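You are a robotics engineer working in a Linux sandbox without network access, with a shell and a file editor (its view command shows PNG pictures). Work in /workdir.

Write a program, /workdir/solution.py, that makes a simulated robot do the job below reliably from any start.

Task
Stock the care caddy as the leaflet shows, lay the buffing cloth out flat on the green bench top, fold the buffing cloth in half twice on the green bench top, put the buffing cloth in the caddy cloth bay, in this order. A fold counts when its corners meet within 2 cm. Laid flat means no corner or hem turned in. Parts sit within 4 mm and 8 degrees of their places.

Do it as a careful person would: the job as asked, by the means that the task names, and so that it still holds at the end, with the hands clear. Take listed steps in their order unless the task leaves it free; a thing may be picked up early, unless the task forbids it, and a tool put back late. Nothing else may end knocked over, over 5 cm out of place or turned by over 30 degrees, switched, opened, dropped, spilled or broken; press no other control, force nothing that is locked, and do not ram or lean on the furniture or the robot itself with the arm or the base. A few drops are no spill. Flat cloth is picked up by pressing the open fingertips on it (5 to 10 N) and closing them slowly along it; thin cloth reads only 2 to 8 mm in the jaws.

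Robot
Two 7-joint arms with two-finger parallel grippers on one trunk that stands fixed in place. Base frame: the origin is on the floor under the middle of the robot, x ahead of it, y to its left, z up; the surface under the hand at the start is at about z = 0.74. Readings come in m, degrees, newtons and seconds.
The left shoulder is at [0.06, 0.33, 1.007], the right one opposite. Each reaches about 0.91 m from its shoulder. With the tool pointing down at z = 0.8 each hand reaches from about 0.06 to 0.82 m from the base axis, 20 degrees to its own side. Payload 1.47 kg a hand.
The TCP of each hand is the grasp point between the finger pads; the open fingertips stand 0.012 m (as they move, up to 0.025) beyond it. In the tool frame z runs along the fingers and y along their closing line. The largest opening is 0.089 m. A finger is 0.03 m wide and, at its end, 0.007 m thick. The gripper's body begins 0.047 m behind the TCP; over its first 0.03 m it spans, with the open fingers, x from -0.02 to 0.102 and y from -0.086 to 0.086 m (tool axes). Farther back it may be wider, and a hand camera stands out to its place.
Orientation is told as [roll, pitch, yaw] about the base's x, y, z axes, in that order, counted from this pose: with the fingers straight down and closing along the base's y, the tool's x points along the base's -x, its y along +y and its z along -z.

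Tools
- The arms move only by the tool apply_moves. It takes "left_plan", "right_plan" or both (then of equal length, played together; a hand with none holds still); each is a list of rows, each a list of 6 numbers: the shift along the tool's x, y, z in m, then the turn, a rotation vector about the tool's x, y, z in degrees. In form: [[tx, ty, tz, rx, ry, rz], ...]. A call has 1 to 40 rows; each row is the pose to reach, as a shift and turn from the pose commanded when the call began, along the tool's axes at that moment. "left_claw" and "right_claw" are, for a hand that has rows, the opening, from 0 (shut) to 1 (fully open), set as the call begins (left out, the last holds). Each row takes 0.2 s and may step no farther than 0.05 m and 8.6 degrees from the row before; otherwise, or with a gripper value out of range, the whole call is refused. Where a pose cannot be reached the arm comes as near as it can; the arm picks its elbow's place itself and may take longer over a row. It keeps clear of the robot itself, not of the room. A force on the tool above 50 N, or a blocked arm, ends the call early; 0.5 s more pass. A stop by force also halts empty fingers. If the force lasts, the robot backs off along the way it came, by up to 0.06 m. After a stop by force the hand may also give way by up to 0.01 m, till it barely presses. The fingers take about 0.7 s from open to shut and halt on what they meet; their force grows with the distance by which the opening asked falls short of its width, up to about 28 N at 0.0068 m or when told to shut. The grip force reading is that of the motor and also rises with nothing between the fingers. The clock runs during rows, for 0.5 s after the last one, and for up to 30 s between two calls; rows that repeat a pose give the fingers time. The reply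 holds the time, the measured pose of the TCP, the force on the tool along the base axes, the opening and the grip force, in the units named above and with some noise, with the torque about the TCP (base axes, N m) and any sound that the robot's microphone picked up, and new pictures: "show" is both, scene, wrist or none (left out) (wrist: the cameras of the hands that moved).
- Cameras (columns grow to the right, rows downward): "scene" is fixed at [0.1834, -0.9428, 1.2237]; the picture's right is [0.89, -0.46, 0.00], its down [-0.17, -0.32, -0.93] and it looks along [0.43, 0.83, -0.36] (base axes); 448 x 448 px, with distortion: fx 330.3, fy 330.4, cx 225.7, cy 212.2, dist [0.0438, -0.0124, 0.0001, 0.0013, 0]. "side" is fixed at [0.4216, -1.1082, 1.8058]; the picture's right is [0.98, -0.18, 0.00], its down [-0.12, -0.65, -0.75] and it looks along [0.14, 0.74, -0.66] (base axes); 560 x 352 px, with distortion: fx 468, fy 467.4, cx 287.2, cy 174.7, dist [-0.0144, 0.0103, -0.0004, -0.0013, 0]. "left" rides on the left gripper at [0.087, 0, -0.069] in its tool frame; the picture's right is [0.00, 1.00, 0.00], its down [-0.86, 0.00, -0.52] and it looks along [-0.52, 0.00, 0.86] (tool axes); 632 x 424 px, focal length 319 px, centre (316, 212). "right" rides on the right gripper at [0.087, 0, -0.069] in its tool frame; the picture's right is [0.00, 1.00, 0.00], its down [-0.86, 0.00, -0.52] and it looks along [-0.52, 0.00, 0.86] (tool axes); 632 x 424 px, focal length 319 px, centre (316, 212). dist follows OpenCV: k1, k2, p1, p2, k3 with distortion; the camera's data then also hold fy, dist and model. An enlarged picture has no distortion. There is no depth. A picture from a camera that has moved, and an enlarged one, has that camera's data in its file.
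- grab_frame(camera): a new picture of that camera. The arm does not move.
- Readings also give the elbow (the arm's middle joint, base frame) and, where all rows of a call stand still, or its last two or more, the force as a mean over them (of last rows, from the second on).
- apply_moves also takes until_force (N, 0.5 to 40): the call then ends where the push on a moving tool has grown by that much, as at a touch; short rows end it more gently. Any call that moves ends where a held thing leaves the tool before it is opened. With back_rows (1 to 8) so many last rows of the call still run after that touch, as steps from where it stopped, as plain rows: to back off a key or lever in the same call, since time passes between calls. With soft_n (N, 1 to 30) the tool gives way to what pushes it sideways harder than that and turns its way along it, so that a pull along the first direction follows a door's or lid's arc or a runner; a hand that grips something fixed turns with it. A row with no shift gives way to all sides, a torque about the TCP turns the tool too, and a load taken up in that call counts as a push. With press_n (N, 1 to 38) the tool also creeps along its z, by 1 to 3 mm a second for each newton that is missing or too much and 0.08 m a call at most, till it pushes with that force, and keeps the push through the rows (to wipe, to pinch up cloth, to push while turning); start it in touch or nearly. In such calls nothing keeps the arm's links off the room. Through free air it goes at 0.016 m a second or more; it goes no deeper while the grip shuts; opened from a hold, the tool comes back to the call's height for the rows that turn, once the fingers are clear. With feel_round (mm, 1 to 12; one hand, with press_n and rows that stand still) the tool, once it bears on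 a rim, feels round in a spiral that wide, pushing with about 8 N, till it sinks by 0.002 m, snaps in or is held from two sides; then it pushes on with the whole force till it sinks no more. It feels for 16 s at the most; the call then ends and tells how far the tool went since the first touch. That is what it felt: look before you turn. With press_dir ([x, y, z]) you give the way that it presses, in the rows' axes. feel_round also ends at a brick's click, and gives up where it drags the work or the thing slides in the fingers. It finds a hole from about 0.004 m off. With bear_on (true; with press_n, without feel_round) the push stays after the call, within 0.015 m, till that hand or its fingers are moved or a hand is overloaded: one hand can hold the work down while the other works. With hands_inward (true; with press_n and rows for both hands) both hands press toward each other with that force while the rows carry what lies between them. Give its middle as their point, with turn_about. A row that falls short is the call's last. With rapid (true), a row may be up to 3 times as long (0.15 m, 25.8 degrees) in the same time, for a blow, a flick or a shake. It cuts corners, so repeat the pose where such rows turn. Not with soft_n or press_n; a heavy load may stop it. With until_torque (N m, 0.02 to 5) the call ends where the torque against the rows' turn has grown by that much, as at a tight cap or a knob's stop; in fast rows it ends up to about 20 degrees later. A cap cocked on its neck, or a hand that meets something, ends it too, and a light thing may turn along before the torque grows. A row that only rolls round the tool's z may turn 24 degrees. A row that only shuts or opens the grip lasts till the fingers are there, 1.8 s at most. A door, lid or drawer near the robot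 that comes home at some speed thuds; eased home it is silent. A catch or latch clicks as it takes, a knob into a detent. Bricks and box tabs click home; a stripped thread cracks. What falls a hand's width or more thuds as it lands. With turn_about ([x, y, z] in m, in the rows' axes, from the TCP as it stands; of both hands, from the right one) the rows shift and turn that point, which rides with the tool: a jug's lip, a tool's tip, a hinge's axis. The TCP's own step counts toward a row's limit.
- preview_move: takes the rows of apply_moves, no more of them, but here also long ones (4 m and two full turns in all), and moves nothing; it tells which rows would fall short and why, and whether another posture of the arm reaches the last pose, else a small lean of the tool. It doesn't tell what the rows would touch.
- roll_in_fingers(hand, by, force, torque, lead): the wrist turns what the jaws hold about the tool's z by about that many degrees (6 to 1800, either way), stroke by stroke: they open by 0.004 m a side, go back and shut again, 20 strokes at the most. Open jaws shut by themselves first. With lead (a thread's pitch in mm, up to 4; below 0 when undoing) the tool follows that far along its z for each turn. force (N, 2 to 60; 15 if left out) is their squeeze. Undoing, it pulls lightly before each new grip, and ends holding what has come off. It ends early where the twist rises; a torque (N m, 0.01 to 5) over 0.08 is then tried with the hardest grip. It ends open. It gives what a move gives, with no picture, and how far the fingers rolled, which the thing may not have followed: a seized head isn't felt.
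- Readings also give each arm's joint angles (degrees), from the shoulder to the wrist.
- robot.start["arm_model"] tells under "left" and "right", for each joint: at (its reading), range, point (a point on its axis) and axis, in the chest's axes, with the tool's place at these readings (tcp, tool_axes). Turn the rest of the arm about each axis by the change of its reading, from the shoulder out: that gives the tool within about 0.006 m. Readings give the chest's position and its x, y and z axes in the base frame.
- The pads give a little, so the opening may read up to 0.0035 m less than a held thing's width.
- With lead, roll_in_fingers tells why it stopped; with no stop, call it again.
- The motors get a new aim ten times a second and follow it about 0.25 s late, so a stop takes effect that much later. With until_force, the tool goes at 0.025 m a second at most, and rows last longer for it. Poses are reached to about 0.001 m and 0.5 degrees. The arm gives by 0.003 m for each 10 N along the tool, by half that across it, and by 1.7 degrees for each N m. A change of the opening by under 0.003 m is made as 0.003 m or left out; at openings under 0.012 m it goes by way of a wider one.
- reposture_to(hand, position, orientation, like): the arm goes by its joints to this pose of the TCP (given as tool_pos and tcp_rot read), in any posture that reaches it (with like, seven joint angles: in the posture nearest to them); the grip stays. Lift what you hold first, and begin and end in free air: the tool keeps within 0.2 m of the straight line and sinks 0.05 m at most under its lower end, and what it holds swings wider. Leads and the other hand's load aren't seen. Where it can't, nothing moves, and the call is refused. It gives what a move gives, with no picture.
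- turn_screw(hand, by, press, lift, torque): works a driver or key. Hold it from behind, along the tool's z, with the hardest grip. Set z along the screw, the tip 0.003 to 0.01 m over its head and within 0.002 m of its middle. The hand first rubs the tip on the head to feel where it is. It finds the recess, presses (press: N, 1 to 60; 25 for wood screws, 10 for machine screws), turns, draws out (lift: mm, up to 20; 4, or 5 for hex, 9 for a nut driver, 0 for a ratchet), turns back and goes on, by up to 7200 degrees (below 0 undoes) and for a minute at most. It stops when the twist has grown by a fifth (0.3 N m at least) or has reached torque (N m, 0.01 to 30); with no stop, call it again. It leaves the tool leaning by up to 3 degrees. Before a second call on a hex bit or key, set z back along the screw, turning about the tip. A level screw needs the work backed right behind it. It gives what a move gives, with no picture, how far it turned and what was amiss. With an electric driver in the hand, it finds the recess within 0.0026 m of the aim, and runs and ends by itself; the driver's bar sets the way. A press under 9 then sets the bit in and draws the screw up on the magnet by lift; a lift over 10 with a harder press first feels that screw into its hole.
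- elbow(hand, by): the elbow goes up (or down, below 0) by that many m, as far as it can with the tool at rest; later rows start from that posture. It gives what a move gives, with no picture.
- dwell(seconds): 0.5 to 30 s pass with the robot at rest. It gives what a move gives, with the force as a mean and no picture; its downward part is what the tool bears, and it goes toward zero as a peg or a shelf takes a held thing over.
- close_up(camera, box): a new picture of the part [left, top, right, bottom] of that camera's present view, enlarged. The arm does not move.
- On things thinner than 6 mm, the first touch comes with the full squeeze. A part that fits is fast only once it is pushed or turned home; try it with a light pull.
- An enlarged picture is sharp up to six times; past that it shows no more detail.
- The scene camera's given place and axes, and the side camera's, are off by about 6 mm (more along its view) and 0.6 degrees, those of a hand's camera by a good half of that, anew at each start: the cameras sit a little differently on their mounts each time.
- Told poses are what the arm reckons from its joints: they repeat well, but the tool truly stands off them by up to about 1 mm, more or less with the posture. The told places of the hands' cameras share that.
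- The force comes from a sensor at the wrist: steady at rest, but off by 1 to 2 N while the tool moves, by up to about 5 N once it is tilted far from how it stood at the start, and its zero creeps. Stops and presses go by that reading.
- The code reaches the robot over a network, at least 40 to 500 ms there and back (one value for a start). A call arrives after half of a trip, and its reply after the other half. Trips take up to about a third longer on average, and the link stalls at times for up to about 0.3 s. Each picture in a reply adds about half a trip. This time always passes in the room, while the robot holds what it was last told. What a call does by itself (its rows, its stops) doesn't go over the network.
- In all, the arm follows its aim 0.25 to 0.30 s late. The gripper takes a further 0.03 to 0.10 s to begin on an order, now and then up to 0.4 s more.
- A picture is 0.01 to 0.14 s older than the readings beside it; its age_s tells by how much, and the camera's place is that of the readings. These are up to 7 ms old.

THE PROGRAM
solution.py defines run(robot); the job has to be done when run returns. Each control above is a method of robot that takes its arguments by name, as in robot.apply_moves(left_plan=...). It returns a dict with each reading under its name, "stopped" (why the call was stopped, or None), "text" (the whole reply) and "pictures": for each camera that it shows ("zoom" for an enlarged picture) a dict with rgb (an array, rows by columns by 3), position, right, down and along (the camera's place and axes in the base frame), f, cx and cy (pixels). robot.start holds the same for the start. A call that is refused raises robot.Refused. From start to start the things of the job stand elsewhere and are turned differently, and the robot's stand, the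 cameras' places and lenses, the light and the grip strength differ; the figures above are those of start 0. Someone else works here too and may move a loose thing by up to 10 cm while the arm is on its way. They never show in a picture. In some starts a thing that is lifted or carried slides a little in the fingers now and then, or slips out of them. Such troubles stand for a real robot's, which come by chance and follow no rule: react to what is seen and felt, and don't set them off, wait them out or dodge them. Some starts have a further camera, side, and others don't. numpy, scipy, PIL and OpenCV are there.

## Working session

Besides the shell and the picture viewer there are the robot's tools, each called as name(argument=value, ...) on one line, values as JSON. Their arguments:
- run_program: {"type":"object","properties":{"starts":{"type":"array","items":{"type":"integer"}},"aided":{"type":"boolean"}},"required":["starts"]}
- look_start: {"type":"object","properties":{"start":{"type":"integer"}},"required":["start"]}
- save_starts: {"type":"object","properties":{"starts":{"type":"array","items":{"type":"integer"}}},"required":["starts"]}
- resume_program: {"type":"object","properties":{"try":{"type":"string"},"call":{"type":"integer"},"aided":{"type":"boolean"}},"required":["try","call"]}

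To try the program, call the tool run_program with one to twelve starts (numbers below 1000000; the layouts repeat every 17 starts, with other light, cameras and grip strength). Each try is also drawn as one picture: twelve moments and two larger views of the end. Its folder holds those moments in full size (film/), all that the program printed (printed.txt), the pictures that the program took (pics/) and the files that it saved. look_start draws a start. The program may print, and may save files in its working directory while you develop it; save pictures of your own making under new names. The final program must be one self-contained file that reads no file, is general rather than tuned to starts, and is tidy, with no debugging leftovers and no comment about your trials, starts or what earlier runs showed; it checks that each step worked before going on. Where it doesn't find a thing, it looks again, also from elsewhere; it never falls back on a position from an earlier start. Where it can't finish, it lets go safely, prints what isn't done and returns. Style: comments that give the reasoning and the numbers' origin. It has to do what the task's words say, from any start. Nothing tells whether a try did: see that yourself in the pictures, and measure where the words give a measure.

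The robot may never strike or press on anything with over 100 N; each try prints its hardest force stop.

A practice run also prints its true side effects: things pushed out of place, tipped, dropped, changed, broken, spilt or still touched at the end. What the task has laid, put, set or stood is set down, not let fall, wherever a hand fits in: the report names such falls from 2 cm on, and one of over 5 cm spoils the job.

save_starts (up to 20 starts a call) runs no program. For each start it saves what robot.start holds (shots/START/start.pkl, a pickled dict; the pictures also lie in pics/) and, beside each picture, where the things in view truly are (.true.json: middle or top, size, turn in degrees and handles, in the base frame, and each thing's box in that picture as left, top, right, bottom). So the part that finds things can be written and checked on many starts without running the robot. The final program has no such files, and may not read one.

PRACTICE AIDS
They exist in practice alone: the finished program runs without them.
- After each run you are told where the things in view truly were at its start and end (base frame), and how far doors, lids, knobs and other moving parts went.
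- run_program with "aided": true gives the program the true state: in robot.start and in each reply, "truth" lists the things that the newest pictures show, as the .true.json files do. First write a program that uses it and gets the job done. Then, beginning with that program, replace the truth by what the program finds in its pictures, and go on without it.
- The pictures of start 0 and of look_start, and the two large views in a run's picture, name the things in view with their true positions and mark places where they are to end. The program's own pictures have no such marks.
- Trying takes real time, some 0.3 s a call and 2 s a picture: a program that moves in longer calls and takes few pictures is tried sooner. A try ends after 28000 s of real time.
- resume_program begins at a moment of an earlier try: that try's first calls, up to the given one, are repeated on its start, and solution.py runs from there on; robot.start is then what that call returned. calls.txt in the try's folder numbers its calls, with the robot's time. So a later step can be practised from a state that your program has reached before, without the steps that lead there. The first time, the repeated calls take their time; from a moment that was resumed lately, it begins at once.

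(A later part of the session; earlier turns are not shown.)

```bash
cd /workdir; cat dev/b_view.py dev/c_find.py
```

```text
# ---------------------------------------------------------------------------
# Pictures
# ---------------------------------------------------------------------------
# Each camera has its own cast and brightness, so pictures are scaled till the
# green top has this colour. The paints are ranges of hue (degrees), saturation
# and brightness after that, measured on the things and widened for shadows.
GREEN_TOP = np.array([0.6, 1.0, 0.8], np.float32)
PAINTS = {
    "green": ((128, 172), (0.16, 0.72), (0.20, 1.9)),
    "wood": ((18, 42), (0.38, 0.70), (0.45, 2.3)),
    "orange": ((16, 39), (0.60, 1.00), (0.55, 9.0)),
    "yellow": ((38, 62), (0.55, 1.00), (0.45, 9.0)),
    "red": ((-15, 19), (0.62, 1.00), (0.30, 9.0)),
    "blue": ((198, 230), (0.40, 1.00), (0.35, 9.0)),
    "emerald": ((130, 156), (0.63, 1.00), (0.30, 2.2)),
    "grey": ((172, 260), (0.04, 0.40), (0.25, 2.1)),
    "paper": ((-30, 330), (0.00, 0.20), (1.05, 9.0)),
    "white": ((-30, 330), (0.00, 0.26), (0.60, 9.0)),
    "black": ((-30, 330), (0.00, 1.00), (0.00, 1.25)),
}


class View:
    """A picture with its camera. `mount` is how the hand camera truly sits
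    against its told place: a shift (m) and a turn (radians) in its own axes.
    `light` is the green top's colour in this camera, if already known."""

    def __init__(self, picture, mount=np.zeros(6), light=None):
        self.rgb = np.ascontiguousarray(picture["rgb"])
        self.f, self.middle = picture["f"], np.array([picture["cx"], picture["cy"]])
        axes = np.column_stack([picture["right"], picture["down"], picture["along"]])
        self.told = np.array(picture["position"]), Rotation.from_matrix(axes).as_matrix()
        self.seat(mount)
        smooth = cv2.GaussianBlur(self.rgb.astype(np.float32), (0, 0), 0.8)    # against the grain
        if light is None:
            hue, saturation, value = cv2.split(cv2.cvtColor(smooth, cv2.COLOR_RGB2HSV))
            green = (hue > 115) & (hue < 180) & (saturation > 0.25) & (value > 40)
            light = np.median(smooth[green], 0) if green.mean() > 0.05 else None
        self.light = light
        self.smooth = smooth / 115 if light is None else smooth / light * GREEN_TOP
        self.hue, self.saturation, self.value = cv2.split(cv2.cvtColor(self.smooth, cv2.COLOR_RGB2HSV))
        self.hue[self.hue > 330] -= 360
        self.log = np.log(self.smooth + 0.2)               # in this, edges in shadow count as much
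        self.free = np.ones(self.hue.shape, np.float32)    # 0 where the hand hides the room
        self.painted = {}

    def paint(self, name):
        """1 where the picture has that colour, else 0."""
        if name not in self.painted:
            mask = self.free > 0
            for channel, (low, high) in zip((self.hue, self.saturation, self.value), PAINTS[name]):
                mask &= (channel >= low) & (channel <= high)
            if name == "black":                # a glossy cap's top mirrors the lamp as grey
                mask &= (self.value < 0.75) | (self.saturation < 0.25)
            if name in ("black", "white"):     # as against the green top in shadow, or worn pale
                mask &= (self.hue < 128) | (self.hue > 172) | (self.saturation < 0.2) | (self.value < 0.2)
            self.painted[name] = mask.astype(np.float32)
        return self.painted[name]

    def without(self, bodies, margin=3, base=None):
        """A copy of `free` (or base) with these convex point sets blotted out."""
        mask = (self.free if base is None else base).copy()
        for points in bodies:
            points = points[(points - self.pos) @ self.axes[:, 2] > 0.005]
            if len(points) > 2:
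                hull = cv2.convexHull(np.clip(self.project(points), -5000, 5000).round().astype(np.int32))
                cv2.fillConvexPoly(mask, hull, 0)
                if margin:
                    cv2.polylines(mask, [hull], True, 0, 2 * margin)
        return mask

    def seat(self, mount):
        pos, axes = self.told
        self.pos = pos + axes @ mount[:3]
        self.axes = axes @ Rotation.from_rotvec(mount[3:]).as_matrix()

    def project(self, points):
        local = (np.asarray(points) - self.pos) @ self.axes
        return self.f * local[..., :2] / np.maximum(local[..., 2:], 1e-3) + self.middle - 0.5

    def onto(self, pixels, z):
        """Where the rays through these pixels meet the level z."""
        flat = (np.asarray(pixels, float) + 0.5 - self.middle) / self.f
        rays = np.concatenate([flat, np.ones(flat.shape[:-1] + (1,))], -1) @ self.axes.T
        return self.pos + rays * (z - self.pos[2]) / rays[..., 2:]

    def inside(self, pixels, border=0):
        height, width = self.rgb.shape[:2]
        return ((pixels[..., 0] >= border) & (pixels[..., 0] <= width - 1 - border)
                & (pixels[..., 1] >= border) & (pixels[..., 1] <= height - 1 - border))

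    @staticmethod
    def sample(image, pixels):
        """The image's values at these pixels (any shape), 0 outside."""
        flat = np.asarray(pixels, np.float32).reshape(-1, 2)
        padded = np.vstack([flat, np.zeros((-len(flat) % 1000, 2), np.float32)]).reshape(-1, 1000, 2)
        values = cv2.remap(image, np.clip(padded, -9, 9000), None, cv2.INTER_LINEAR)
        return values.reshape((-1,) + image.shape[2:])[:len(flat)].reshape(
            pixels.shape[:-1] + image.shape[2:])


def hand_view(rig, hand, reply=None):
    """A new picture of that hand's camera (or the reply's), with the fingers blotted out."""
    reply = reply or rig.call("grab_frame", camera=hand)
    view = View(reply["pictures"][hand], rig.mount[hand], rig.light.get(hand))
    rig.light[hand] = view.light
    pos, rot = rig.pose(hand)
    fingers = [pos + box_points(box, 0.02) @ rot.T for box in hand_boxes(rig.opening(hand))[:10]]
    # Until the camera's mount is measured, the fingers may stand 12 px off.
    view.free = view.without(fingers, margin=4 if rig.mount[hand].any() else 14)
    return view


def climb(score, start, steps, rounds=3):
    """Local search for the best score; `score` takes many rows of parameters at once."""
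    offsets = np.indices([3] * len(start)).reshape(len(start), -1).T - 1
    offsets = offsets[np.argsort(np.abs(offsets).sum(1))]      # staying put wins a tie
    best, steps = np.array(start, float), np.array(steps, float)
    while rounds:
        values = score(best + offsets * steps)
        best = best + offsets[np.argmax(values)] * steps
        if np.argmax(values) == 0:
            steps, rounds = steps / 2, rounds - 1
    return best, float(values.max())


def placed(poses, local):
    """Local points put at many level poses (rows of x, y, yaw in radians)."""
    poses = np.asarray(poses, np.float32)
    local = np.asarray(local, np.float32)
    cos, sin = np.cos(poses[..., 2:]), np.sin(poses[..., 2:])
    x = poses[..., :1] + cos * local[:, 0] - sin * local[:, 1]
    y = poses[..., 1:2] + sin * local[:, 0] + cos * local[:, 1]
    return np.stack([x, y, np.broadcast_to(local[:, 2], x.shape)], -1)


def share(view, image, points, least=0.25):
    """For each row of points, the mean of `image` over those in sight; too
    few in sight count as that many, which lowers the result."""
    pixels = view.project(points)
    seen = view.sample(view.free, pixels)
    return (view.sample(image, pixels) * seen).sum(-1) / np.maximum(seen.sum(-1), least * seen.shape[-1])


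def level_grid(low, high, cell, z):
    """Points of a level grid; the first index runs along x, the second along y."""
    x, y = np.meshgrid(np.arange(low[0], high[0], cell), np.arange(low[1], high[1], cell),
                       indexing="ij")
    return np.stack([x, y, np.full_like(x, z)], -1)


def edge_pixels(view, points):
    """Pixels and unit normals of edges, each given as a point and a second one along it."""
    pixels = view.project(points[:, 0])
    along = view.project(points[:, 1]) - pixels
    normals = np.stack([along[:, 1], -along[:, 0]], 1)
    return pixels, normals / np.maximum(np.linalg.norm(normals, axis=1, keepdims=True), 1e-9)


def find_edges(view, image, points, outward, reach, signed=True):
    """Look for a step in `image` across a model's outline. `points` lie on the
    outline, `outward` points off it. Gives, for each point, the step's pixel,
    the outline's normal in the picture and the step's strength (0: none).
    A signed step has to rise outward; else any change of colour counts."""
    pixels, normals = edge_pixels(view, points)
    off = view.project(points[:, 0] + 0.001 * outward) - pixels
    normals *= np.where((normals * off).sum(1) < 0, -1, 1)[:, None]
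    offsets = np.arange(-reach - 1, reach + 1.01, 0.5)
    lines = pixels[:, None] + offsets[:, None] * normals[:, None]
    profile = view.sample(image, lines)
    slope = profile[:, 2:] - profile[:, :-2]
    slope = slope if signed else np.linalg.norm(slope, axis=-1)
    # Of two like steps the nearer is preferred.
    best = np.argmax((slope * (1 - 0.4 * (offsets[1:-1] / (reach + 1)) ** 2))[:, 1:-1], axis=1) + 1
    index = np.arange(len(best))
    before, peak, after = (slope[index, best + k] for k in (-1, 0, 1))
    shift = np.clip(0.25 * (after - before) / np.maximum(2 * peak - before - after, 1e-6), -0.5, 0.5)
    seen = view.inside(lines[:, 0], 1) & view.inside(lines[:, -1], 1) & (peak >= before) & (peak >= after)
    found = pixels + (offsets[best + 1] + shift)[:, None] * normals
    return found, normals, np.where(seen, np.maximum(peak, 0), 0)


def circle_outline(centre, radius, count):
    """Points on a level circle (each with a second one a little along it), and their outward directions."""
    angles = np.arange(count) * 2 * np.pi / count
    out = np.stack([np.cos(angles), np.sin(angles), np.zeros(count)], 1)
    points = np.asarray(centre) + radius * out
    return np.stack([points, points + 0.001 * np.cross(UP, out)], 1), out


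def line_outline(start, end, outward, count):
    start, end = np.asarray(start, float), np.asarray(end, float)
    points = start + np.linspace(0.1, 0.9, count)[:, None] * (end - start)
    return np.stack([points, points + 0.001 * unit(end - start)], 1), np.tile(outward, (count, 1))


def joined(parts):
    return np.concatenate([p[0] for p in parts]), np.concatenate([p[1] for p in parts])


# ---------------------------------------------------------------------------
# The bench and what stands on it. All sizes were measured in close pictures.
# ---------------------------------------------------------------------------
REACHED = ((0.10, -0.75), (1.00, 0.90))     # the part of the bench that is searched: x, y from and to


def green_edges(views):
    """Front edge (x) and left edge (y) of the green top; a wall stands on the
    left one. None for an edge that no picture shows."""
    cell = 0.005
    grid = level_grid(*REACHED, cell, BENCH)
    green, seen = np.zeros(grid.shape[:2], bool), np.zeros(grid.shape[:2], bool)
    for view in views:
        pixels = view.project(grid)
        green |= view.sample(view.paint("green"), pixels) > 0.5
        seen |= view.sample(view.free, pixels) > 0.5
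    green = ndimage.binary_opening(green, iterations=3)

    def last_green(green, seen):
        # Only lines count that are still in sight 0.03 m past their last green.
        ends = [np.flatnonzero(row)[-1] for row in green if row.sum() > 20]
        rows = [row for row, g in zip(seen, green) if g.sum() > 20]
        ends = [end for end, row in zip(ends, rows) if end + 6 < len(row) and row[end:end + 7].all()]
        return np.median(ends) if len(ends) > 10 else None

    left, front = last_green(green, seen), last_green(green[::-1].T, seen[::-1].T)
    return (None if front is None else grid[-1, 0, 0] - front * cell,
            None if left is None else grid[0, 0, 1] + left * cell)


def level_poses(points, yaws):
    return np.array([(x, y, np.radians(yaw)) for x, y in points[:, :2] for yaw in yaws]).reshape(-1, 3)


def best_pose(score, poses, steps, tries=4):
    """Score all poses, and climb on from the best few."""
    if not len(poses):
        return None, 0.0
    values = np.concatenate([score(poses[i:i + 4000]) for i in range(0, len(poses), 4000)])
    return max((climb(score, poses[i], steps) for i in np.argsort(-values)[:tries]), key=lambda r: r[1])


class Leaflet:
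    """The leaflet, an A3 board that leans back. It is only an obstacle here;
    its pose is that of the middle of its foot, x pointing behind it."""

    WIDTH, LENGTH, LEAN = 0.42, 0.297, np.radians(27.0)
    SLOPE = np.array([np.sin(LEAN), 0.0, np.cos(LEAN)])

    @classmethod
    def spots(cls, across, up):
        return np.array([at((0, a), BENCH) + u * cls.SLOPE for a in across for u in up])

    @classmethod
    def find(cls, views):
        """Its blank margins are white, and what shows round its foot is not."""
        edge, along = cls.WIDTH / 2, np.linspace(-0.2, 0.2, 17)
        white = [cls.spots(along, [0.008]), cls.spots(along[::2], [0.05, 0.1]),
                 cls.spots([edge - 0.006, 0.006 - edge], np.linspace(0.01, 0.15, 6))]
        around = [cls.spots(along, [0.0]) - (0.008, 0, 0),
                  np.array([(x, s * (edge + 0.014), BENCH) for x in (0.0, 0.01, 0.02) for s in (1, -1)])]

        def score(poses):
            total = 0
            for view in views:
                paper = view.paint("paper")
                inside = [share(view, paper, placed(poses, p), 0.5) for p in white]
                outside = [share(view, view.free - paper, placed(poses, p), 0.5) for p in around]
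                total += inside[0] * outside[0] * (1 + inside[1] + inside[2] + outside[1]) / 4
            return total

        grid = level_grid((0.4, -0.5), (1.0, 0.7), 0.008, BENCH)[:, ::3].reshape(-1, 3)
        near = np.zeros(len(grid), bool)
        for view in views:
            rim = cv2.morphologyEx(view.paint("paper"), cv2.MORPH_GRADIENT, np.ones((5, 5)))
            near |= view.sample(rim, view.project(grid)) > 0
        pose, value = best_pose(score, level_poses(grid[near], range(-45, 46, 3)), (0.004, 0.016, 0.03))
        return pose if value > 0.5 else None

    @classmethod
    def blocks(cls, pose):
        """The board and the prop behind it, which stands 0.193 m deep."""
        axes, foot = turn(UP, pose[2]), at(pose, BENCH)
        board = Block(foot + axes @ cls.SLOPE * cls.LENGTH / 2, axes @ turn((0, 1, 0), cls.LEAN),
                      (0.003, cls.WIDTH / 2 + 0.005, cls.LENGTH / 2))
        prop = Block(foot + axes @ (0.145, 0, 0.09), axes, (0.05, cls.WIDTH / 2, 0.09))
        return [board, prop]


class Caddy:
    """The caddy. Its own x runs from its lettered front to its back, its y
    from the pockets to the cloth bay; the pose is x, y and yaw of its middle."""

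    HALF, TOP = (0.100, 0.166), BENCH + 0.034
    BAY, BAY_HALF, BAY_FLOOR = (0.0, 0.066), 0.094, BENCH + 0.006
    ROUND = {"polish": (0.066, -0.128, 0.020), "oil": (0.066, -0.060, 0.016),      # x, y, radius
             "paste": (0.000, -0.128, 0.025), "strings": (0.004, -0.060, 0.012),
< truncated lines 300-388 >
...ns(0.35))]

        def arrange(values):
            known[loose] = values
            self.pose = known[:3].copy()
            if mount is not None:
                for view in views:
                    view.seat(known[3:])
            return self.point((0, 0), 0) + local @ self.axes().T

        for reach in (8, 4, 2):
            points, out = arrange(known[loose]), outward @ self.axes().T
            edges, expected = [], 0
            for view, mask in zip(views, masks or [v.free for v in views]):
                # Pockets are darker than the top; the bench is greener than the wood.
                red, green = view.smooth[..., 0].copy(), view.smooth[..., 1]
                found, normals, strength = map(np.concatenate, zip(
                    find_edges(view, red, points[:count], out[:count], reach),
                    find_edges(view, green - red, points[count:], out[count:], reach)))
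                usable = view.sample(mask, view.project(points[:, 0])) > 0.99
                usable[count:] &= ((view.pos - points[count:, 0]) * out[count:]).sum(1) < -0.005
                edges.append((found, normals, usable & (strength > 0.035)))
                expected += usable.sum()

            def misses(values):
                points = arrange(values)[:, 0]
                return np.concatenate([((v.project(points) - found) * normals).sum(1)[usable]
                                       for v, (found, normals, usable) in zip(views, edges)]
                                      + [(known * weight)[loose]])

            result = optimize.least_squares(misses, known[loose], loss="cauchy", f_scale=reach / 6,
                                            x_scale=0.001, max_nfev=30)
            arrange(result.x)
        self.misfit = 1 - (np.abs(result.fun[:-loose.sum()]) < 0.7).sum() / max(expected, 60)
        return known[3:]


class Shape:
    """A part's surface. `profile` runs from the middle of the foot to that of
    the top: height (mm), radius (mm), and the paint up to the next entry ("metal"
    mirrors what is near; None has print on it). With `core` the section is an oblong."""

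    def __init__(self, profile, core=(0.0, 0.0)):
        heights, radii, paints = zip(*profile)
        self.core, self.radius, self.height = np.array(core), max(radii) / 1000, max(heights) / 1000
        if any(core):
            ring = np.array([(x, y) for x, y in zip([1] * 12 + list(np.linspace(1, -1, 7)[:-1]),
                                                    list(np.linspace(-1, 1, 13)[:-1]) + [1] * 6)])
            ring = np.vstack([ring, -ring])
            rings = [ring * (self.core * (r > 0) + r / 1000) for r in radii]
        else:
            ring = circle_outline((0, 0, 0), 1, 48)[1][:, :2]
            rings = [ring * r / 1000 for r in radii]
        self.mesh = np.array([np.c_[ring, np.full(len(ring), z / 1000)] for ring, z in zip(rings, heights)])
        low, high = self.mesh[:-1], self.mesh[1:]
        low_next, high_next = np.roll(low, -1, 1), np.roll(high, -1, 1)
        normals = np.cross(high_next - low, high - low_next)
        areas = np.linalg.norm(normals, axis=2)
        self.normals = normals / areas[..., None]
        self.middles = (low + high + low_next + high_next) / 4
        self.paints = paints[:-1]
        # Spots spread over each paint, and a halo 5 mm off the outline from every side.
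        random = np.random.default_rng(0)
        self.spots = {}
        for paint in dict.fromkeys(p for p in self.paints if p in PAINTS):
            chance = (areas * np.array([p == paint for p in self.paints])[:, None]).ravel()
            faces = np.unravel_index(random.choice(chance.size, 100, p=chance / chance.sum()), areas.shape)
            rise = random.uniform(0.15, 0.85, (100, 1))
            self.spots[paint] = low[faces] + rise * (high - low)[faces], self.normals[faces]
        self.main = next(iter(self.spots))
        ways = random.normal(size=(160, 3)) * (1, 1, 0.6)
        ways /= np.linalg.norm(ways, axis=1, keepdims=True)
        corners = self.mesh.reshape(-1, 3)
        self.halo = corners[np.argmax(ways @ corners.T, 1)] + 0.005 * ways, ways

    def block(self, foot, axes):
        return Block(foot + axes[:, 2] * self.height / 2, axes, (*self.core, self.height / 2), self.radius)

    def bodies(self, foot, axes):
        """The convex pieces between the profile's entries, in the base frame."""
        mesh = foot + self.mesh[:, ::2] @ axes.T
        return [mesh[i:i + 2].reshape(-1, 3) for i in range(len(mesh) - 1)]

    def likeness(self, view, feet, axes, mask, above=0.0):
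        """How well the picture shows the part at each of these feet: 1 when all
        paints are in their places and the main one stops at the outline.
        Only what lies higher than `above` on the part is looked at."""
        def look(points, normals):
            keep = points[:, 2] >= above
            points = (feet[:, None] + points[keep] @ axes.T).astype(np.float32)
            toward = view.pos - points
            facing = (toward * (normals[keep] @ axes.T)).sum(-1) / np.linalg.norm(toward, axis=-1)
            pixels = view.project(points)
            return pixels, facing, view.sample(mask, pixels)

        matches = []
        for paint, spots in self.spots.items():
            pixels, facing, seen = look(*spots)
            weight = np.maximum(facing, 0)
            hits = (view.sample(view.paint(paint), pixels) * weight * seen).sum(1)
            matches.append(hits / np.maximum((weight * np.maximum(seen, 0.4)).sum(1), 1.5))
        pixels, facing, seen = look(*self.halo)
        grazing = np.abs(facing) < 0.25
        spill = seen * view.sample(view.paint(self.main), pixels) + 0.4 * (1 - seen)
        spill = (spill * grazing).sum(1) / np.maximum(grazing.sum(1), 1)
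        return np.prod(matches, 0) ** (1 / len(matches)) * (1 - spill)

    def outline(self, view, foot, axes, mask):
        """The edges that this view shows of the part: its outline and the
        borders between its paints. In the part's frame, as find_edges wants them."""
        eye = (view.pos - foot) @ axes
        front = ((eye - self.middles) * self.normals).sum(2) > 0
        distance = np.linalg.norm(self.middles.mean(1) - eye, axis=1)
        bodies = self.bodies(foot, axes)
        edges = []
        for i, paint in enumerate(self.paints):
            low, high = self.mesh[i], self.mesh[i + 1]
            pairs = []
            for j in np.flatnonzero(front[i] != np.roll(front[i], 1)):
                length = np.linalg.norm(high[j] - low[j])
                pairs += [(low[j] + s / length * (high[j] - low[j]), high[j] - low[j])
                          for s in np.arange(0.001, length - 0.0005, 0.002)]
            if i:
                border = front[i] & front[i - 1] & (len({paint, self.paints[i - 1]} - {None}) == 2)
                after = np.roll(low, -1, 0)
                pairs += [((low[j] + after[j]) / 2, after[j] - low[j])
                          for j in np.flatnonzero((front[i] != front[i - 1]) | border)]
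            if pairs:
                points = np.array([(p, p + 0.001 * unit(d)) for p, d in pairs])
                nearer = [b for k, b in enumerate(bodies) if distance[k] < distance[i] and abs(k - i + 0.5) > 1]
                # Eroding what is hidden keeps edges that merely touch a nearer piece.
                free = cv2.dilate(view.without(nearer, 0, np.ones_like(mask)), np.ones((3, 3))) * mask
                edges.append(points[view.sample(free, view.project(foot + points[:, 0] @ axes.T)) > 0.9])
        return np.concatenate(edges + [np.zeros((0, 2, 3))])

    def contrast(self, view, foot, axes, shifts, mask, above=0.0):
        """For each shift of the part, how much of its outline lies on edges in the picture."""
        local = self.outline(view, foot, axes, mask)
        points = foot + local[local[:, 0, 2] >= above][::2] @ axes.T
        normals = 1.3 * edge_pixels(view, points)[1]
        pixels = view.project((points[:, 0] + shifts[:, None]).astype(np.float32))
        steps = view.sample(view.log, pixels + normals) - view.sample(view.log, pixels - normals)
        steps = np.minimum(np.linalg.norm(steps, axis=-1), 0.35) * view.sample(mask, pixels)
        return steps.sum(1) / max(len(points), 20)

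    def fit(self, view, pose_of, start, mask, above=0.0, reaches=(3, 2), prior=0.0):
        """Fit parameters (m, or radians times 0.03 m) so that the edges at the
        pose pose_of(parameters) lie on the picture's. Also gives the share that do."""
        values, start = np.array(start, float), np.array(start, float)
        for reach in reaches:
            foot, axes = pose_of(values)
            local = self.outline(view, foot, axes, mask)
            local = local[local[:, 0, 2] >= above]
            if len(local) < 12:
                return values, 0.0
            found, normals, strength = find_edges(view, view.log, foot + local @ axes.T,
                                                  np.zeros(3), reach, signed=False)
            usable = strength > 0.06

            def misses(values):
                foot, axes = pose_of(values)
                miss = ((view.project(foot + local[:, 0] @ axes.T) - found) * normals).sum(1)
                return np.r_[miss[usable], prior * (values - start)]

            result = optimize.least_squares(misses, values, loss="cauchy", f_scale=reach / 4,
                                            x_scale=0.001, max_nfev=30)
            values = result.x
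        return values, (np.abs(result.fun[:-len(values)]) < 1.2).sum() / len(local)


class Part:
    """A thing for the caddy. `depth` is its pocket's, `hold` the height on it
    that the fingertips reach down to. `pose` is its foot and axes, once seen."""

    SURE = 0.42     # of `find`'s measure: the parts mostly reach 0.6 to 0.9, other things under 0.35

    def __init__(self, key, name, depth, hold, profile, core=(0.0, 0.0)):
        self.key, self.name, self.depth, self.hold = key, name, depth, hold
        self.shape = Shape(profile, core)
        self.round = not any(core)
        self.pose, self.seated = None, False

    def seat(self, caddy):
        xy = Caddy.ROUND[self.key][:2] if self.round else Caddy.SLOT[:2]
        return caddy.point(xy, Caddy.TOP - self.depth), caddy.axes()

    def block(self):
        return self.shape.block(*self.pose)

    def upright(self):
        return self.pose[1][2, 2] > 0.9

    def stances(self, fallen):
        """The ways that the part can stand (or lie): its foot, from the point under its middle, and its axes."""
        if not fallen:
            return [(np.zeros(3), turn(UP, yaw))
                    for yaw in np.radians([0.0] if self.round else np.arange(0, 180, 12))]
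        lying = [turn(UP, yaw) @ turn((0, 1, 0), np.pi / 2)
                 for yaw in np.radians(np.arange(0, 360 if self.round else 180, 12))]
        shape = self.shape
        return [((shape.radius + shape.core[0]) * UP - axes[:, 2] * shape.height / 2, axes) for axes in lying]

    def find(self, view, mask, points, fallen=False):
        """The part's pose at one of these points, if colours and edges both
        bear it out, and how well they do."""
        shape = self.shape
        blot = cv2.dilate(view.paint(shape.main) * mask, np.ones((7, 7)))
        middle = shape.spots[shape.main][0].mean(0)
        guesses = []
        for offset, axes in self.stances(fallen):
            feet = points[view.sample(blot, view.project(points + offset + axes @ middle)) > 0.5] + offset
            if len(feet):
                feet = feet[::1 + len(feet) // 3000]
                values = shape.likeness(view, feet, axes, mask)
                guesses += [(values[i], feet[i], axes) for i in np.argsort(-values)[:150] if values[i] > 0.25]
        best, best_value, tried = None, self.SURE, []
        for _, foot, axes in sorted(guesses, key=lambda g: -g[0]):
            if len(tried) < 3 and all(np.linalg.norm(foot - t) > 0.02 for t in tried):
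                tried.append(foot)
                pose, agreed = self.refine(view, mask, (foot, axes), 0.012)
                value = agreed * np.sqrt(shape.likeness(view, pose[0][None], pose[1], mask)[0])
                if value > best_value:
                    best, best_value = pose, value
        return best, best_value

    def refine(self, view, mask, pose, span, above=0.0):
        """The pose, shifted by up to `span` and turned on its level till the
        edges fit; and the share of them that do."""
        foot, axes = pose
        middle = foot + axes[:, 2] * self.shape.height / 2
        turns = not self.round or axes[2, 2] < 0.9

        def pose_of(values):
            spin = turn(UP, values[2:].sum() / 0.03)
            return middle + at(values, 0) + spin @ (foot - middle), spin @ axes

        cell = 1.5 * np.linalg.norm(view.pos - middle) / view.f
        shifts = level_grid((-span, -span), (span, span), cell, 0).reshape(-1, 3)
        arcs = 0.03 * np.radians([0, -4, 4, -8, 8, -12, 12] if turns else [0])
        values = [self.shape.contrast(view, *pose_of(np.array([0, 0, arc])), shifts, mask, above) for arc in arcs]
        k, i = np.unravel_index(np.argmax(values), np.shape(values))
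        values, agreed = self.shape.fit(view, pose_of, [*shifts[i, :2], arcs[k]][:2 + turns], mask, above)
        return pose_of(values), agreed


def leaflet_steps():
    """The parts, in the leaflet's three steps. Each stands upright in the pocket with its name."""
    polish = Part("polish", "guitar polish bottle", 0.026, 0.050, [
        (0, 0, "white"), (0, 18.4, "white"), (1, 19, "white"), (20, 19, None), (80, 19, "white"),
        (84, 19, "white"), (91, 16, "white"), (96.3, 10.5, "black"), (111, 10.5, "black"),
        (112, 9.5, "black"), (112, 0, None)])
    oil = Part("oil", "lemon oil bottle", 0.026, 0.042, [
        (0, 0, "yellow"), (0, 14.6, "yellow"), (1, 15, "yellow"), (70, 15, "yellow"),
        (82, 10.5, "black"), (97, 10.5, "black"), (98, 9.5, "black"), (98, 0, None)])
    tin = Part("paste", "fret paste tin", 0.012, 0.014, [
        (0, 0, "metal"), (0, 23.5, "metal"), (15, 23.5, "blue"), (15.1, 24, "blue"), (26, 24, "blue"),
        (26, 17, None), (26, 0, None)])
    stick = Part("strings", "string cleaner stick", 0.026, 0.038, [
        (0, 0, "red"), (0, 10.3, "red"), (1, 10.8, "red"), (58, 10.8, "black"), (79.3, 11, "black"),
        (81, 9, "black"), (81, 0, None)])
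    eraser = Part("eraser", "fret eraser", 0.014, 0.016, [
        (0, 0, "grey"), (0, 0.3, "grey"), (0.8, 1, "grey"), (27.2, 1, "grey"), (28, 0.3, "grey"),
        (28, 0, None)], core=(0.009, 0.024))
    brush = Part("brush", "dusting brush", 0.026, 0.033, [
        (0, 0, "emerald"), (0, 8.6, "emerald"), (1, 9, "emerald"), (58, 8.8, "metal"), (70, 8.4, "black"),
        (89, 10.8, "black"), (96, 8.4, "black"), (100, 4, "black"), (100, 0, None)])
    return [[polish, oil], [tin, stick], [eraser, brush]]
```

```bash
cd /workdir; sed -n 92,192p dev/c_find.py; cat dev/d_bench.py
```

```text
class Caddy:
    """The caddy. Its own x runs from its lettered front to its back, its y
    from the pockets to the cloth bay; the pose is x, y and yaw of its middle."""

    HALF, TOP = (0.100, 0.166), BENCH + 0.034
    BAY, BAY_HALF, BAY_FLOOR = (0.0, 0.066), 0.094, BENCH + 0.006
    ROUND = {"polish": (0.066, -0.128, 0.020), "oil": (0.066, -0.060, 0.016),      # x, y, radius
             "paste": (0.000, -0.128, 0.025), "strings": (0.004, -0.060, 0.012),
             "brush": (-0.060, -0.058, 0.010)}
    SLOT = (-0.066, -0.126, 0.011, 0.026)                                          # x, y, half sides

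    def __init__(self, pose):
        self.pose = np.array(pose, float)

    def point(self, xy, z):
        return at(self.pose[:2], z) + self.axes() @ at(xy, 0)

    def axes(self):
        return turn(UP, self.pose[2])

    def height(self, points):
        """The level of what lies under these points: the bench, the caddy's top or its bay."""
        local = ((points - self.point((0, 0), 0)) @ self.axes())[..., :2]
        return np.where((np.abs(local - self.BAY) < self.BAY_HALF).all(-1), self.BAY_FLOOR,
                        np.where((np.abs(local) < self.HALF).all(-1), self.TOP, BENCH))

    def distance(self, points):
        """From the caddy, whose bay is hollow."""
        solid = Block(self.point((0, 0), BENCH), self.axes(), (*self.HALF, self.TOP - BENCH))
        local = ((points - self.point(self.BAY, 0)) @ self.axes())
        hollow = np.minimum(self.BAY_HALF - np.abs(local[..., :2]).max(-1), local[..., 2] - self.BAY_FLOOR)
        return np.maximum(solid.distance(points), hollow)

    @classmethod
    def rectangle(cls, x, y, a, b, spacing):
        sides = []
        for s in (1, -1):
            sides.append(line_outline((x + s * a, y - b, cls.TOP), (x + s * a, y + b, cls.TOP),
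                                      (s, 0, 0), int(2 * b / spacing)))
            sides.append(line_outline((x - a, y + s * b, cls.TOP), (x + a, y + s * b, cls.TOP),
                                      (0, s, 0), int(2 * a / spacing)))
        return joined(sides)

    @classmethod
    def rims(cls, filled=()):
        """Outlines of the empty pockets and of the bay's side toward them."""
        rims = [circle_outline((x, y, cls.TOP), r, 36)
                for name, (x, y, r) in cls.ROUND.items() if name not in filled]
        if "eraser" not in filled:
            rims.append(cls.rectangle(*cls.SLOT, 0.0035))
        y = cls.BAY[1] - cls.BAY_HALF
        return joined(rims + [line_outline((-0.09, y, cls.TOP), (0.09, y, cls.TOP), (0, -1, 0), 24)])

    @classmethod
    def find(cls, views, near=None):
        """A wooden oblong with something else round it, and dark pockets at one end."""
        outline, outward = cls.rectangle(0, 0, *cls.HALF, 0.03)
        inner, outer = outline[:, 0] - 0.006 * outward, outline[:, 0] + 0.008 * outward
        rims, away = cls.rims()
        rims, away = rims[::5, 0], away[::5]

        def score(poses):
            total = 0
            for view in views:
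                wood = view.paint("wood")
                # Beside a face that looks toward the camera, the foot is the outline.
                eye = placed(np.c_[np.zeros((len(poses), 2)), -poses[:, 2]], [(1, 0, 0), (0, 1, 0)])
                eye = np.einsum("nk,nkj->nj", view.pos[:2] - poses[:, :2], eye)
                facing = eye @ outward.T > (outline[:, 0] * outward).sum(1)
                beside = placed(poses, outer)
                beside[..., 2][facing] = BENCH
                bright = np.minimum(view.value, 2)
                total += (share(view, wood, placed(poses, inner), 0.6)
                          * share(view, view.free - wood, beside, 0.6)
                          + share(view, bright, placed(poses, rims + 0.004 * away), 0.6)
                          - share(view, bright, placed(poses, rims - 0.005 * away), 0.6))
            return total

        grid = level_grid(*REACHED, 0.012, cls.TOP).reshape(-1, 3)
        if near is not None:
            grid = grid[np.linalg.norm(grid[:, :2] - near, axis=1) < 0.13]
        patch = grid[:, None] + circle_outline((0, 0, 0), 0.065, 12)[0][:, 0]
        wooden = np.max([share(v, v.paint("wood"), patch, 0.6) for v in views], 0) > 0.7
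        pose, value = best_pose(score, level_poses(grid[wooden], range(0, 360, 6)), (0.006, 0.006, 0.05), 8)
        return cls(pose) if value > 0.6 else None

    def fit(self, views, masks=None, filled=(), mount=None, fixed=False):
        """Fit the pose to the edges in these views of one camera; given a
        `mount`, that is fitted too (with `fixed`, alone) and returned.
        self.misfit is then the share of the edges that do not lie on the model."""
        rims, sides = self.rims(filled), self.rectangle(0, 0, *self.HALF, 0.007)
        local, outward = joined([rims, sides])
        count = len(rims[0])
        known = np.r_[self.pose, np.zeros(6) if mount is None else mount]
        loose = np.r_[[not fixed] * 3, [mount is not None] * 6]
        # The given errors of a hand camera, 3.5 mm and 0.35 degrees, hold the mount in bounds.
        weight = np.r_[np.zeros(3), np.full(3, 1 / 0.0035), np.full(3, 1 / np.radians(0.35))]

        def arrange(values):
            known[loose] = values
            self.pose = known[:3].copy()


# ---------------------------------------------------------------------------
# What is known of the room, and getting about in it
# ---------------------------------------------------------------------------
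HOVER = 0.90        # TCP height at which the fingertips clear the tallest bottle by 0.02 m


class Bench:
    """Looks round, keeps track of the things, and takes the hands from place to place."""

    def __init__(self, robot):
        self.rig = Rig(robot)
        self.steps = leaflet_steps()
        self.parts = sum(self.steps, [])
        self.caddy = self.leaflet = self.front = self.heap = None
        self.views = [hand_view(self.rig, hand, robot.start) for hand in HANDS]
        self.map_room()

    # -- the room ---------------------------------------------------------------
    def map_room(self):
        """The bench's edges, the leaflet and the caddy, from the pictures so far."""
        front, left = green_edges(self.views)
        self.front = self.front if front is None else front
        if left is not None:
            self.rig.wall_y = left - 0.012      # the edge is good to that much
        self.leaflet = Leaflet.find(self.views)
        self.rig.obstacles = [] if self.leaflet is None else Leaflet.blocks(self.leaflet)
        self.caddy = self.caddy or Caddy.find(self.views)

    def look_round(self):
        """Get the arms ready, find the caddy and measure the cameras' mounts on it."""
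        rig = self.rig
        # The hands start with joint 7 near its end, where the elbows would swing out.
        rig.play({"left": [(rig.pose("left")[0], attitude(150))],
                  "right": [(rig.pose("right")[0], attitude(-120))]})
        for hand in HANDS:
            rig.settle_elbow(hand)
        if rig.wall_y is None:
            self.views.append(self.look_from("left", [(rig.pose("left")[0], attitude(90))]))
            self.map_room()
        self.park("left")
        for spot in ((0.55, -0.15), (0.55, 0.1), (0.5, -0.4)):
            if self.caddy is None:
                self.views.append(self.overview("right", spot, 0.42))
                self.map_room()
        if self.caddy is None:
            raise Failed("the caddy is not to be seen")
        self.calibrate()
        self.views.append(self.overview("right", self.caddy.point((-0.10, 0.06), BENCH), 0.42))
        self.map_room()
        for view in self.views[::-1]:
            self.note_parts(view, [p for p in self.parts if p.pose is None])

    def calibrate(self):
        """Pockets leave 1 mm of play and the camera's place is told to 3.5 mm only.
        Seen from three sides, the caddy's edges give both its pose and that error."""
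        centre = self.caddy.point((0, -0.08), HOVER + 0.01)
        azimuth = bearing(centre - self.rig.chain["right"].shoulder)
        views = [self.look_from("right", [self.leant("right", centre - back * heading(yaw), attitude(yaw))
                                          for back in (0.0, 0.03, -0.03, 0.06)])
                 for yaw in azimuth + np.array([290, 180, 70])]
        self.rig.mount["right"] = self.caddy.fit(views, mount=self.rig.mount["right"])
        if self.caddy.misfit > 0.5:
            self.caddy = Caddy.find(views)
            if self.caddy is None:
                raise Failed("the caddy is not to be seen")
            self.rig.mount["right"] = self.caddy.fit(views, mount=np.zeros(6))
        self.views[HANDS.index("right")].seat(self.rig.mount["right"])
        self.views += views

    # -- getting about ----------------------------------------------------------
    def leant(self, hand, pos, rot):
        """The pose, with the fingers leant outward (or, close by, inward) as
        far as the arm's reach needs; or None."""
        outward = at(pos - self.rig.chain[hand].shoulder, 0)
        for lean in np.radians([0, 10, 20, 30]) * np.sign(np.linalg.norm(outward) - 0.45):
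            pose = pos, turn(np.cross(unit(outward), UP), lean) @ rot
            if self.rig.fits(hand, [pose]):
                return pose
        return None

    def travel(self, hand, pose, **options):
        """Go to a pose above the things on the bench; if the straight way is
        barred, by way of a point nearer the shoulder."""
        rig = self.rig
        pos, rot = rig.pose(hand)
        if pos[2] < HOVER - 0.01:
            rig.go(hand, *(self.leant(hand, at(pos, HOVER), rot) or (at(pos, HOVER), rot)))
        rig.settle_elbow(hand, 25)
        if rig.way(hand, [pose]) is None:
            shoulder = rig.chain[hand].shoulder
            for end in (rig.pose(hand), pose):
                via = at(shoulder + 0.42 * unit(at(end[0] - shoulder, 0)), max(end[0][2], 0.98))
                via[1] = min(via[1], (rig.wall_y or 1) - 0.2)
                rig.go(hand, via, attitude(bearing(-end[1][:, 0])), **options)
                rig.settle_elbow(hand)
        reply = rig.go(hand, *pose, **options)
        if reply["stopped"] or np.linalg.norm(rig.pose(hand)[0] - pose[0]) > 0.01:
            raise Failed(f"the {hand} hand did not get to {np.round(pose[0], 3)}")

    def park(self, hand):
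        """Out of the other hand's way and sight, near its own shoulder."""
        y = min(0.42, (self.rig.wall_y or 0.45) - 0.13) if hand == "left" else -0.36
        self.travel(hand, (np.array([0.36, y, 1.0]), attitude(180)))

    def look_from(self, hand, poses):
        """A picture from the first of these poses that the arm can take."""
        for pose in poses:
            if pose is not None and self.rig.fits(hand, [pose]):
                self.travel(hand, pose, hold=1)
                return hand_view(self.rig, hand)
        raise Failed(f"the {hand} hand cannot get its camera there")

    def overview(self, hand, spot, height, yaws=(180, 150, 210, 120, 240), lean=18):
        """A picture from `height` above the bench, nearly straight down on the spot."""
        poses = []
        for back in (0.0, 0.05, 0.1, 0.15):
            for yaw in yaws:
                rot = attitude(yaw, lean, yaw + 180)
                eye = at(spot, BENCH + height) - (back, 0, 0)
                poses.append((eye - rot @ CAMERA_AT, rot))
        return self.look_from(hand, poses)

    # -- the things -------------------------------------------------------------
    def floor(self, near=None, radius=0.0):
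        """Points 4 mm apart where a loose part can be: on the bench, on the caddy or in its bay."""
        points = level_grid(*REACHED, 0.004, BENCH).reshape(-1, 3)
        if near is not None:
            points = points[np.linalg.norm(points[:, :2] - near[:2], axis=1) < radius]
        # The bench goes on 0.02 m in front of its green top.
        keep = ((points[:, 0] > (self.front or 0) - 0.03) & (points[:, 1] < (self.rig.wall_y or 1))
                & (np.abs(points[:, 1] - self.caddy.pose[1] - 0.1) < 0.5))
        for block in self.rig.obstacles:
            keep &= block.distance(points) > 0.006
        points[:, 2] = self.caddy.height(points)
        return points[keep]

    def mask(self, view, but=None):
        """The picture without the leaflet, and without the parts that stand in front of `but`."""
        def away(part):
            return np.inf if part is None or part.pose is None else np.linalg.norm((part.pose[0] - view.pos)[:2])

        bodies = [block.points() for block in self.rig.obstacles]
        for part in self.parts:
            if away(part) < away(but):
                bodies += part.shape.bodies(*part.pose)
        return view.without(bodies, margin=2)

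    def note_parts(self, view, parts, fallen=False):
        """Update these parts' poses from a picture; gives those that it shows."""
        shown = []
        for part in parts:
            mask, found = self.mask(view, part), (None, 0)
            if part.pose is not None:
                middle = part.block().centre
                found = part.find(view, mask, self.floor(middle, 0.012), not part.upright())
            if found[0] is None:
                found = max((part.find(view, mask, self.floor(), f) for f in {False, fallen}), key=lambda r: r[1])
            if found[0] is not None:
                part.pose, part.sure = found
                shown.append(part)
        return shown

    def hunt(self, part, last=None):
        """Look for a part, standing or fallen, from one place after another."""
        last = last if part.pose is None else part.pose[0]
        part.pose = None
        spots = [self.caddy.point(xy, BENCH) for xy in ((-0.15, -0.08), (-0.1, 0.25), (0.05, -0.15))]
        for yaws in ((180, 150, 210), (100, 120, 80), (270, 250, 290)):
            for spot in ([] if last is None else [last + 0.09 * heading(yaws[0] + 180)]) + spots:
                try:
                    view = self.overview("right", spot, 0.34, yaws, lean=8)
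                except Failed:
                    continue
                self.note_parts(view, [p for p in self.parts if p is not part and not p.seated])
                if self.note_parts(view, [part], fallen=True):
                    return
        raise Failed(f"the {part.name} is not to be seen")

    def clearance(self, points, poses, but=None):
        """The least distance of these points, taken to each of the poses, from the
        other things. The caddy and the bench count 0.01 m more: nothing there tips over."""
        points = np.vstack([pos + points @ rot.T for pos, rot in poses])
        blocks = self.rig.obstacles + [p.block() for p in self.parts if p is not but and p.pose is not None]
        firm = min(self.caddy.distance(points).min(), points[:, 2].min() - BENCH)
        return min([block.distance(points).min() for block in blocks] + [firm + 0.01 * (firm > 0.001)])

    def free_spots(self, part):
        """A few places on the green top, near the part, that are well clear of everything else."""
        points = level_grid((self.front + 0.05, self.caddy.pose[1] - 0.2),
                            (self.caddy.pose[0] + 0.05, self.caddy.pose[1] + 0.35), 0.02, BENCH).reshape(-1, 3)
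        blocks = self.rig.obstacles + [p.block() for p in self.parts if p is not part and p.pose is not None]
        room = np.min([block.distance(points) for block in blocks + [self.caddy]], 0)
        merit = np.minimum(room, 0.07) - 0.1 * np.linalg.norm(points - part.pose[0], axis=1)
        spots = []
        for point in points[np.argsort(-merit)]:
            if len(spots) < 4 and all(np.linalg.norm(point - spot) > 0.05 for spot in spots):
                spots.append(point)
        return spots

    def recheck_caddy(self, view):
        """Fit the caddy's pose afresh to a close picture. False, with the caddy
        found anew, if it is not where it was."""
        filled, mask = [p.key for p in self.parts if p.seated], self.mask(view)
        fresh = Caddy(self.caddy.pose)
        fresh.fit([view], [mask], filled)
        if fresh.misfit > 0.6:
            fresh = Caddy.find([view], self.caddy.pose[:2]) or fresh
            fresh.fit([view], [mask], filled)
        moved = np.linalg.norm((fresh.pose - self.caddy.pose) * (1, 1, 0.1))
        self.misfit = fresh.misfit
        if fresh.misfit < 0.6:
            self.caddy = fresh
            for part in self.parts:
                part.pose = part.seat(fresh) if part.seated else part.pose
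        return moved < 0.004 or fresh.misfit > 0.6

    def shows_seated(self, view, part):
        """Whether the part's edges above the rim are where they are when it stands in its pocket."""
        seat, mask = part.seat(self.caddy), self.mask(view, part)
        pose, agreed = part.refine(view, mask, seat, 0.004, part.depth + 0.001)
        likeness = part.shape.likeness(view, pose[0][None], pose[1], mask, part.depth + 0.001)[0]
        print('     seat',part.key,(pose[0]-seat[0])*1e3,round(agreed,2),round(likeness,2))
        return agreed * np.sqrt(likeness) > 0.35 and np.linalg.norm(pose[0] - seat[0]) < 0.003
```

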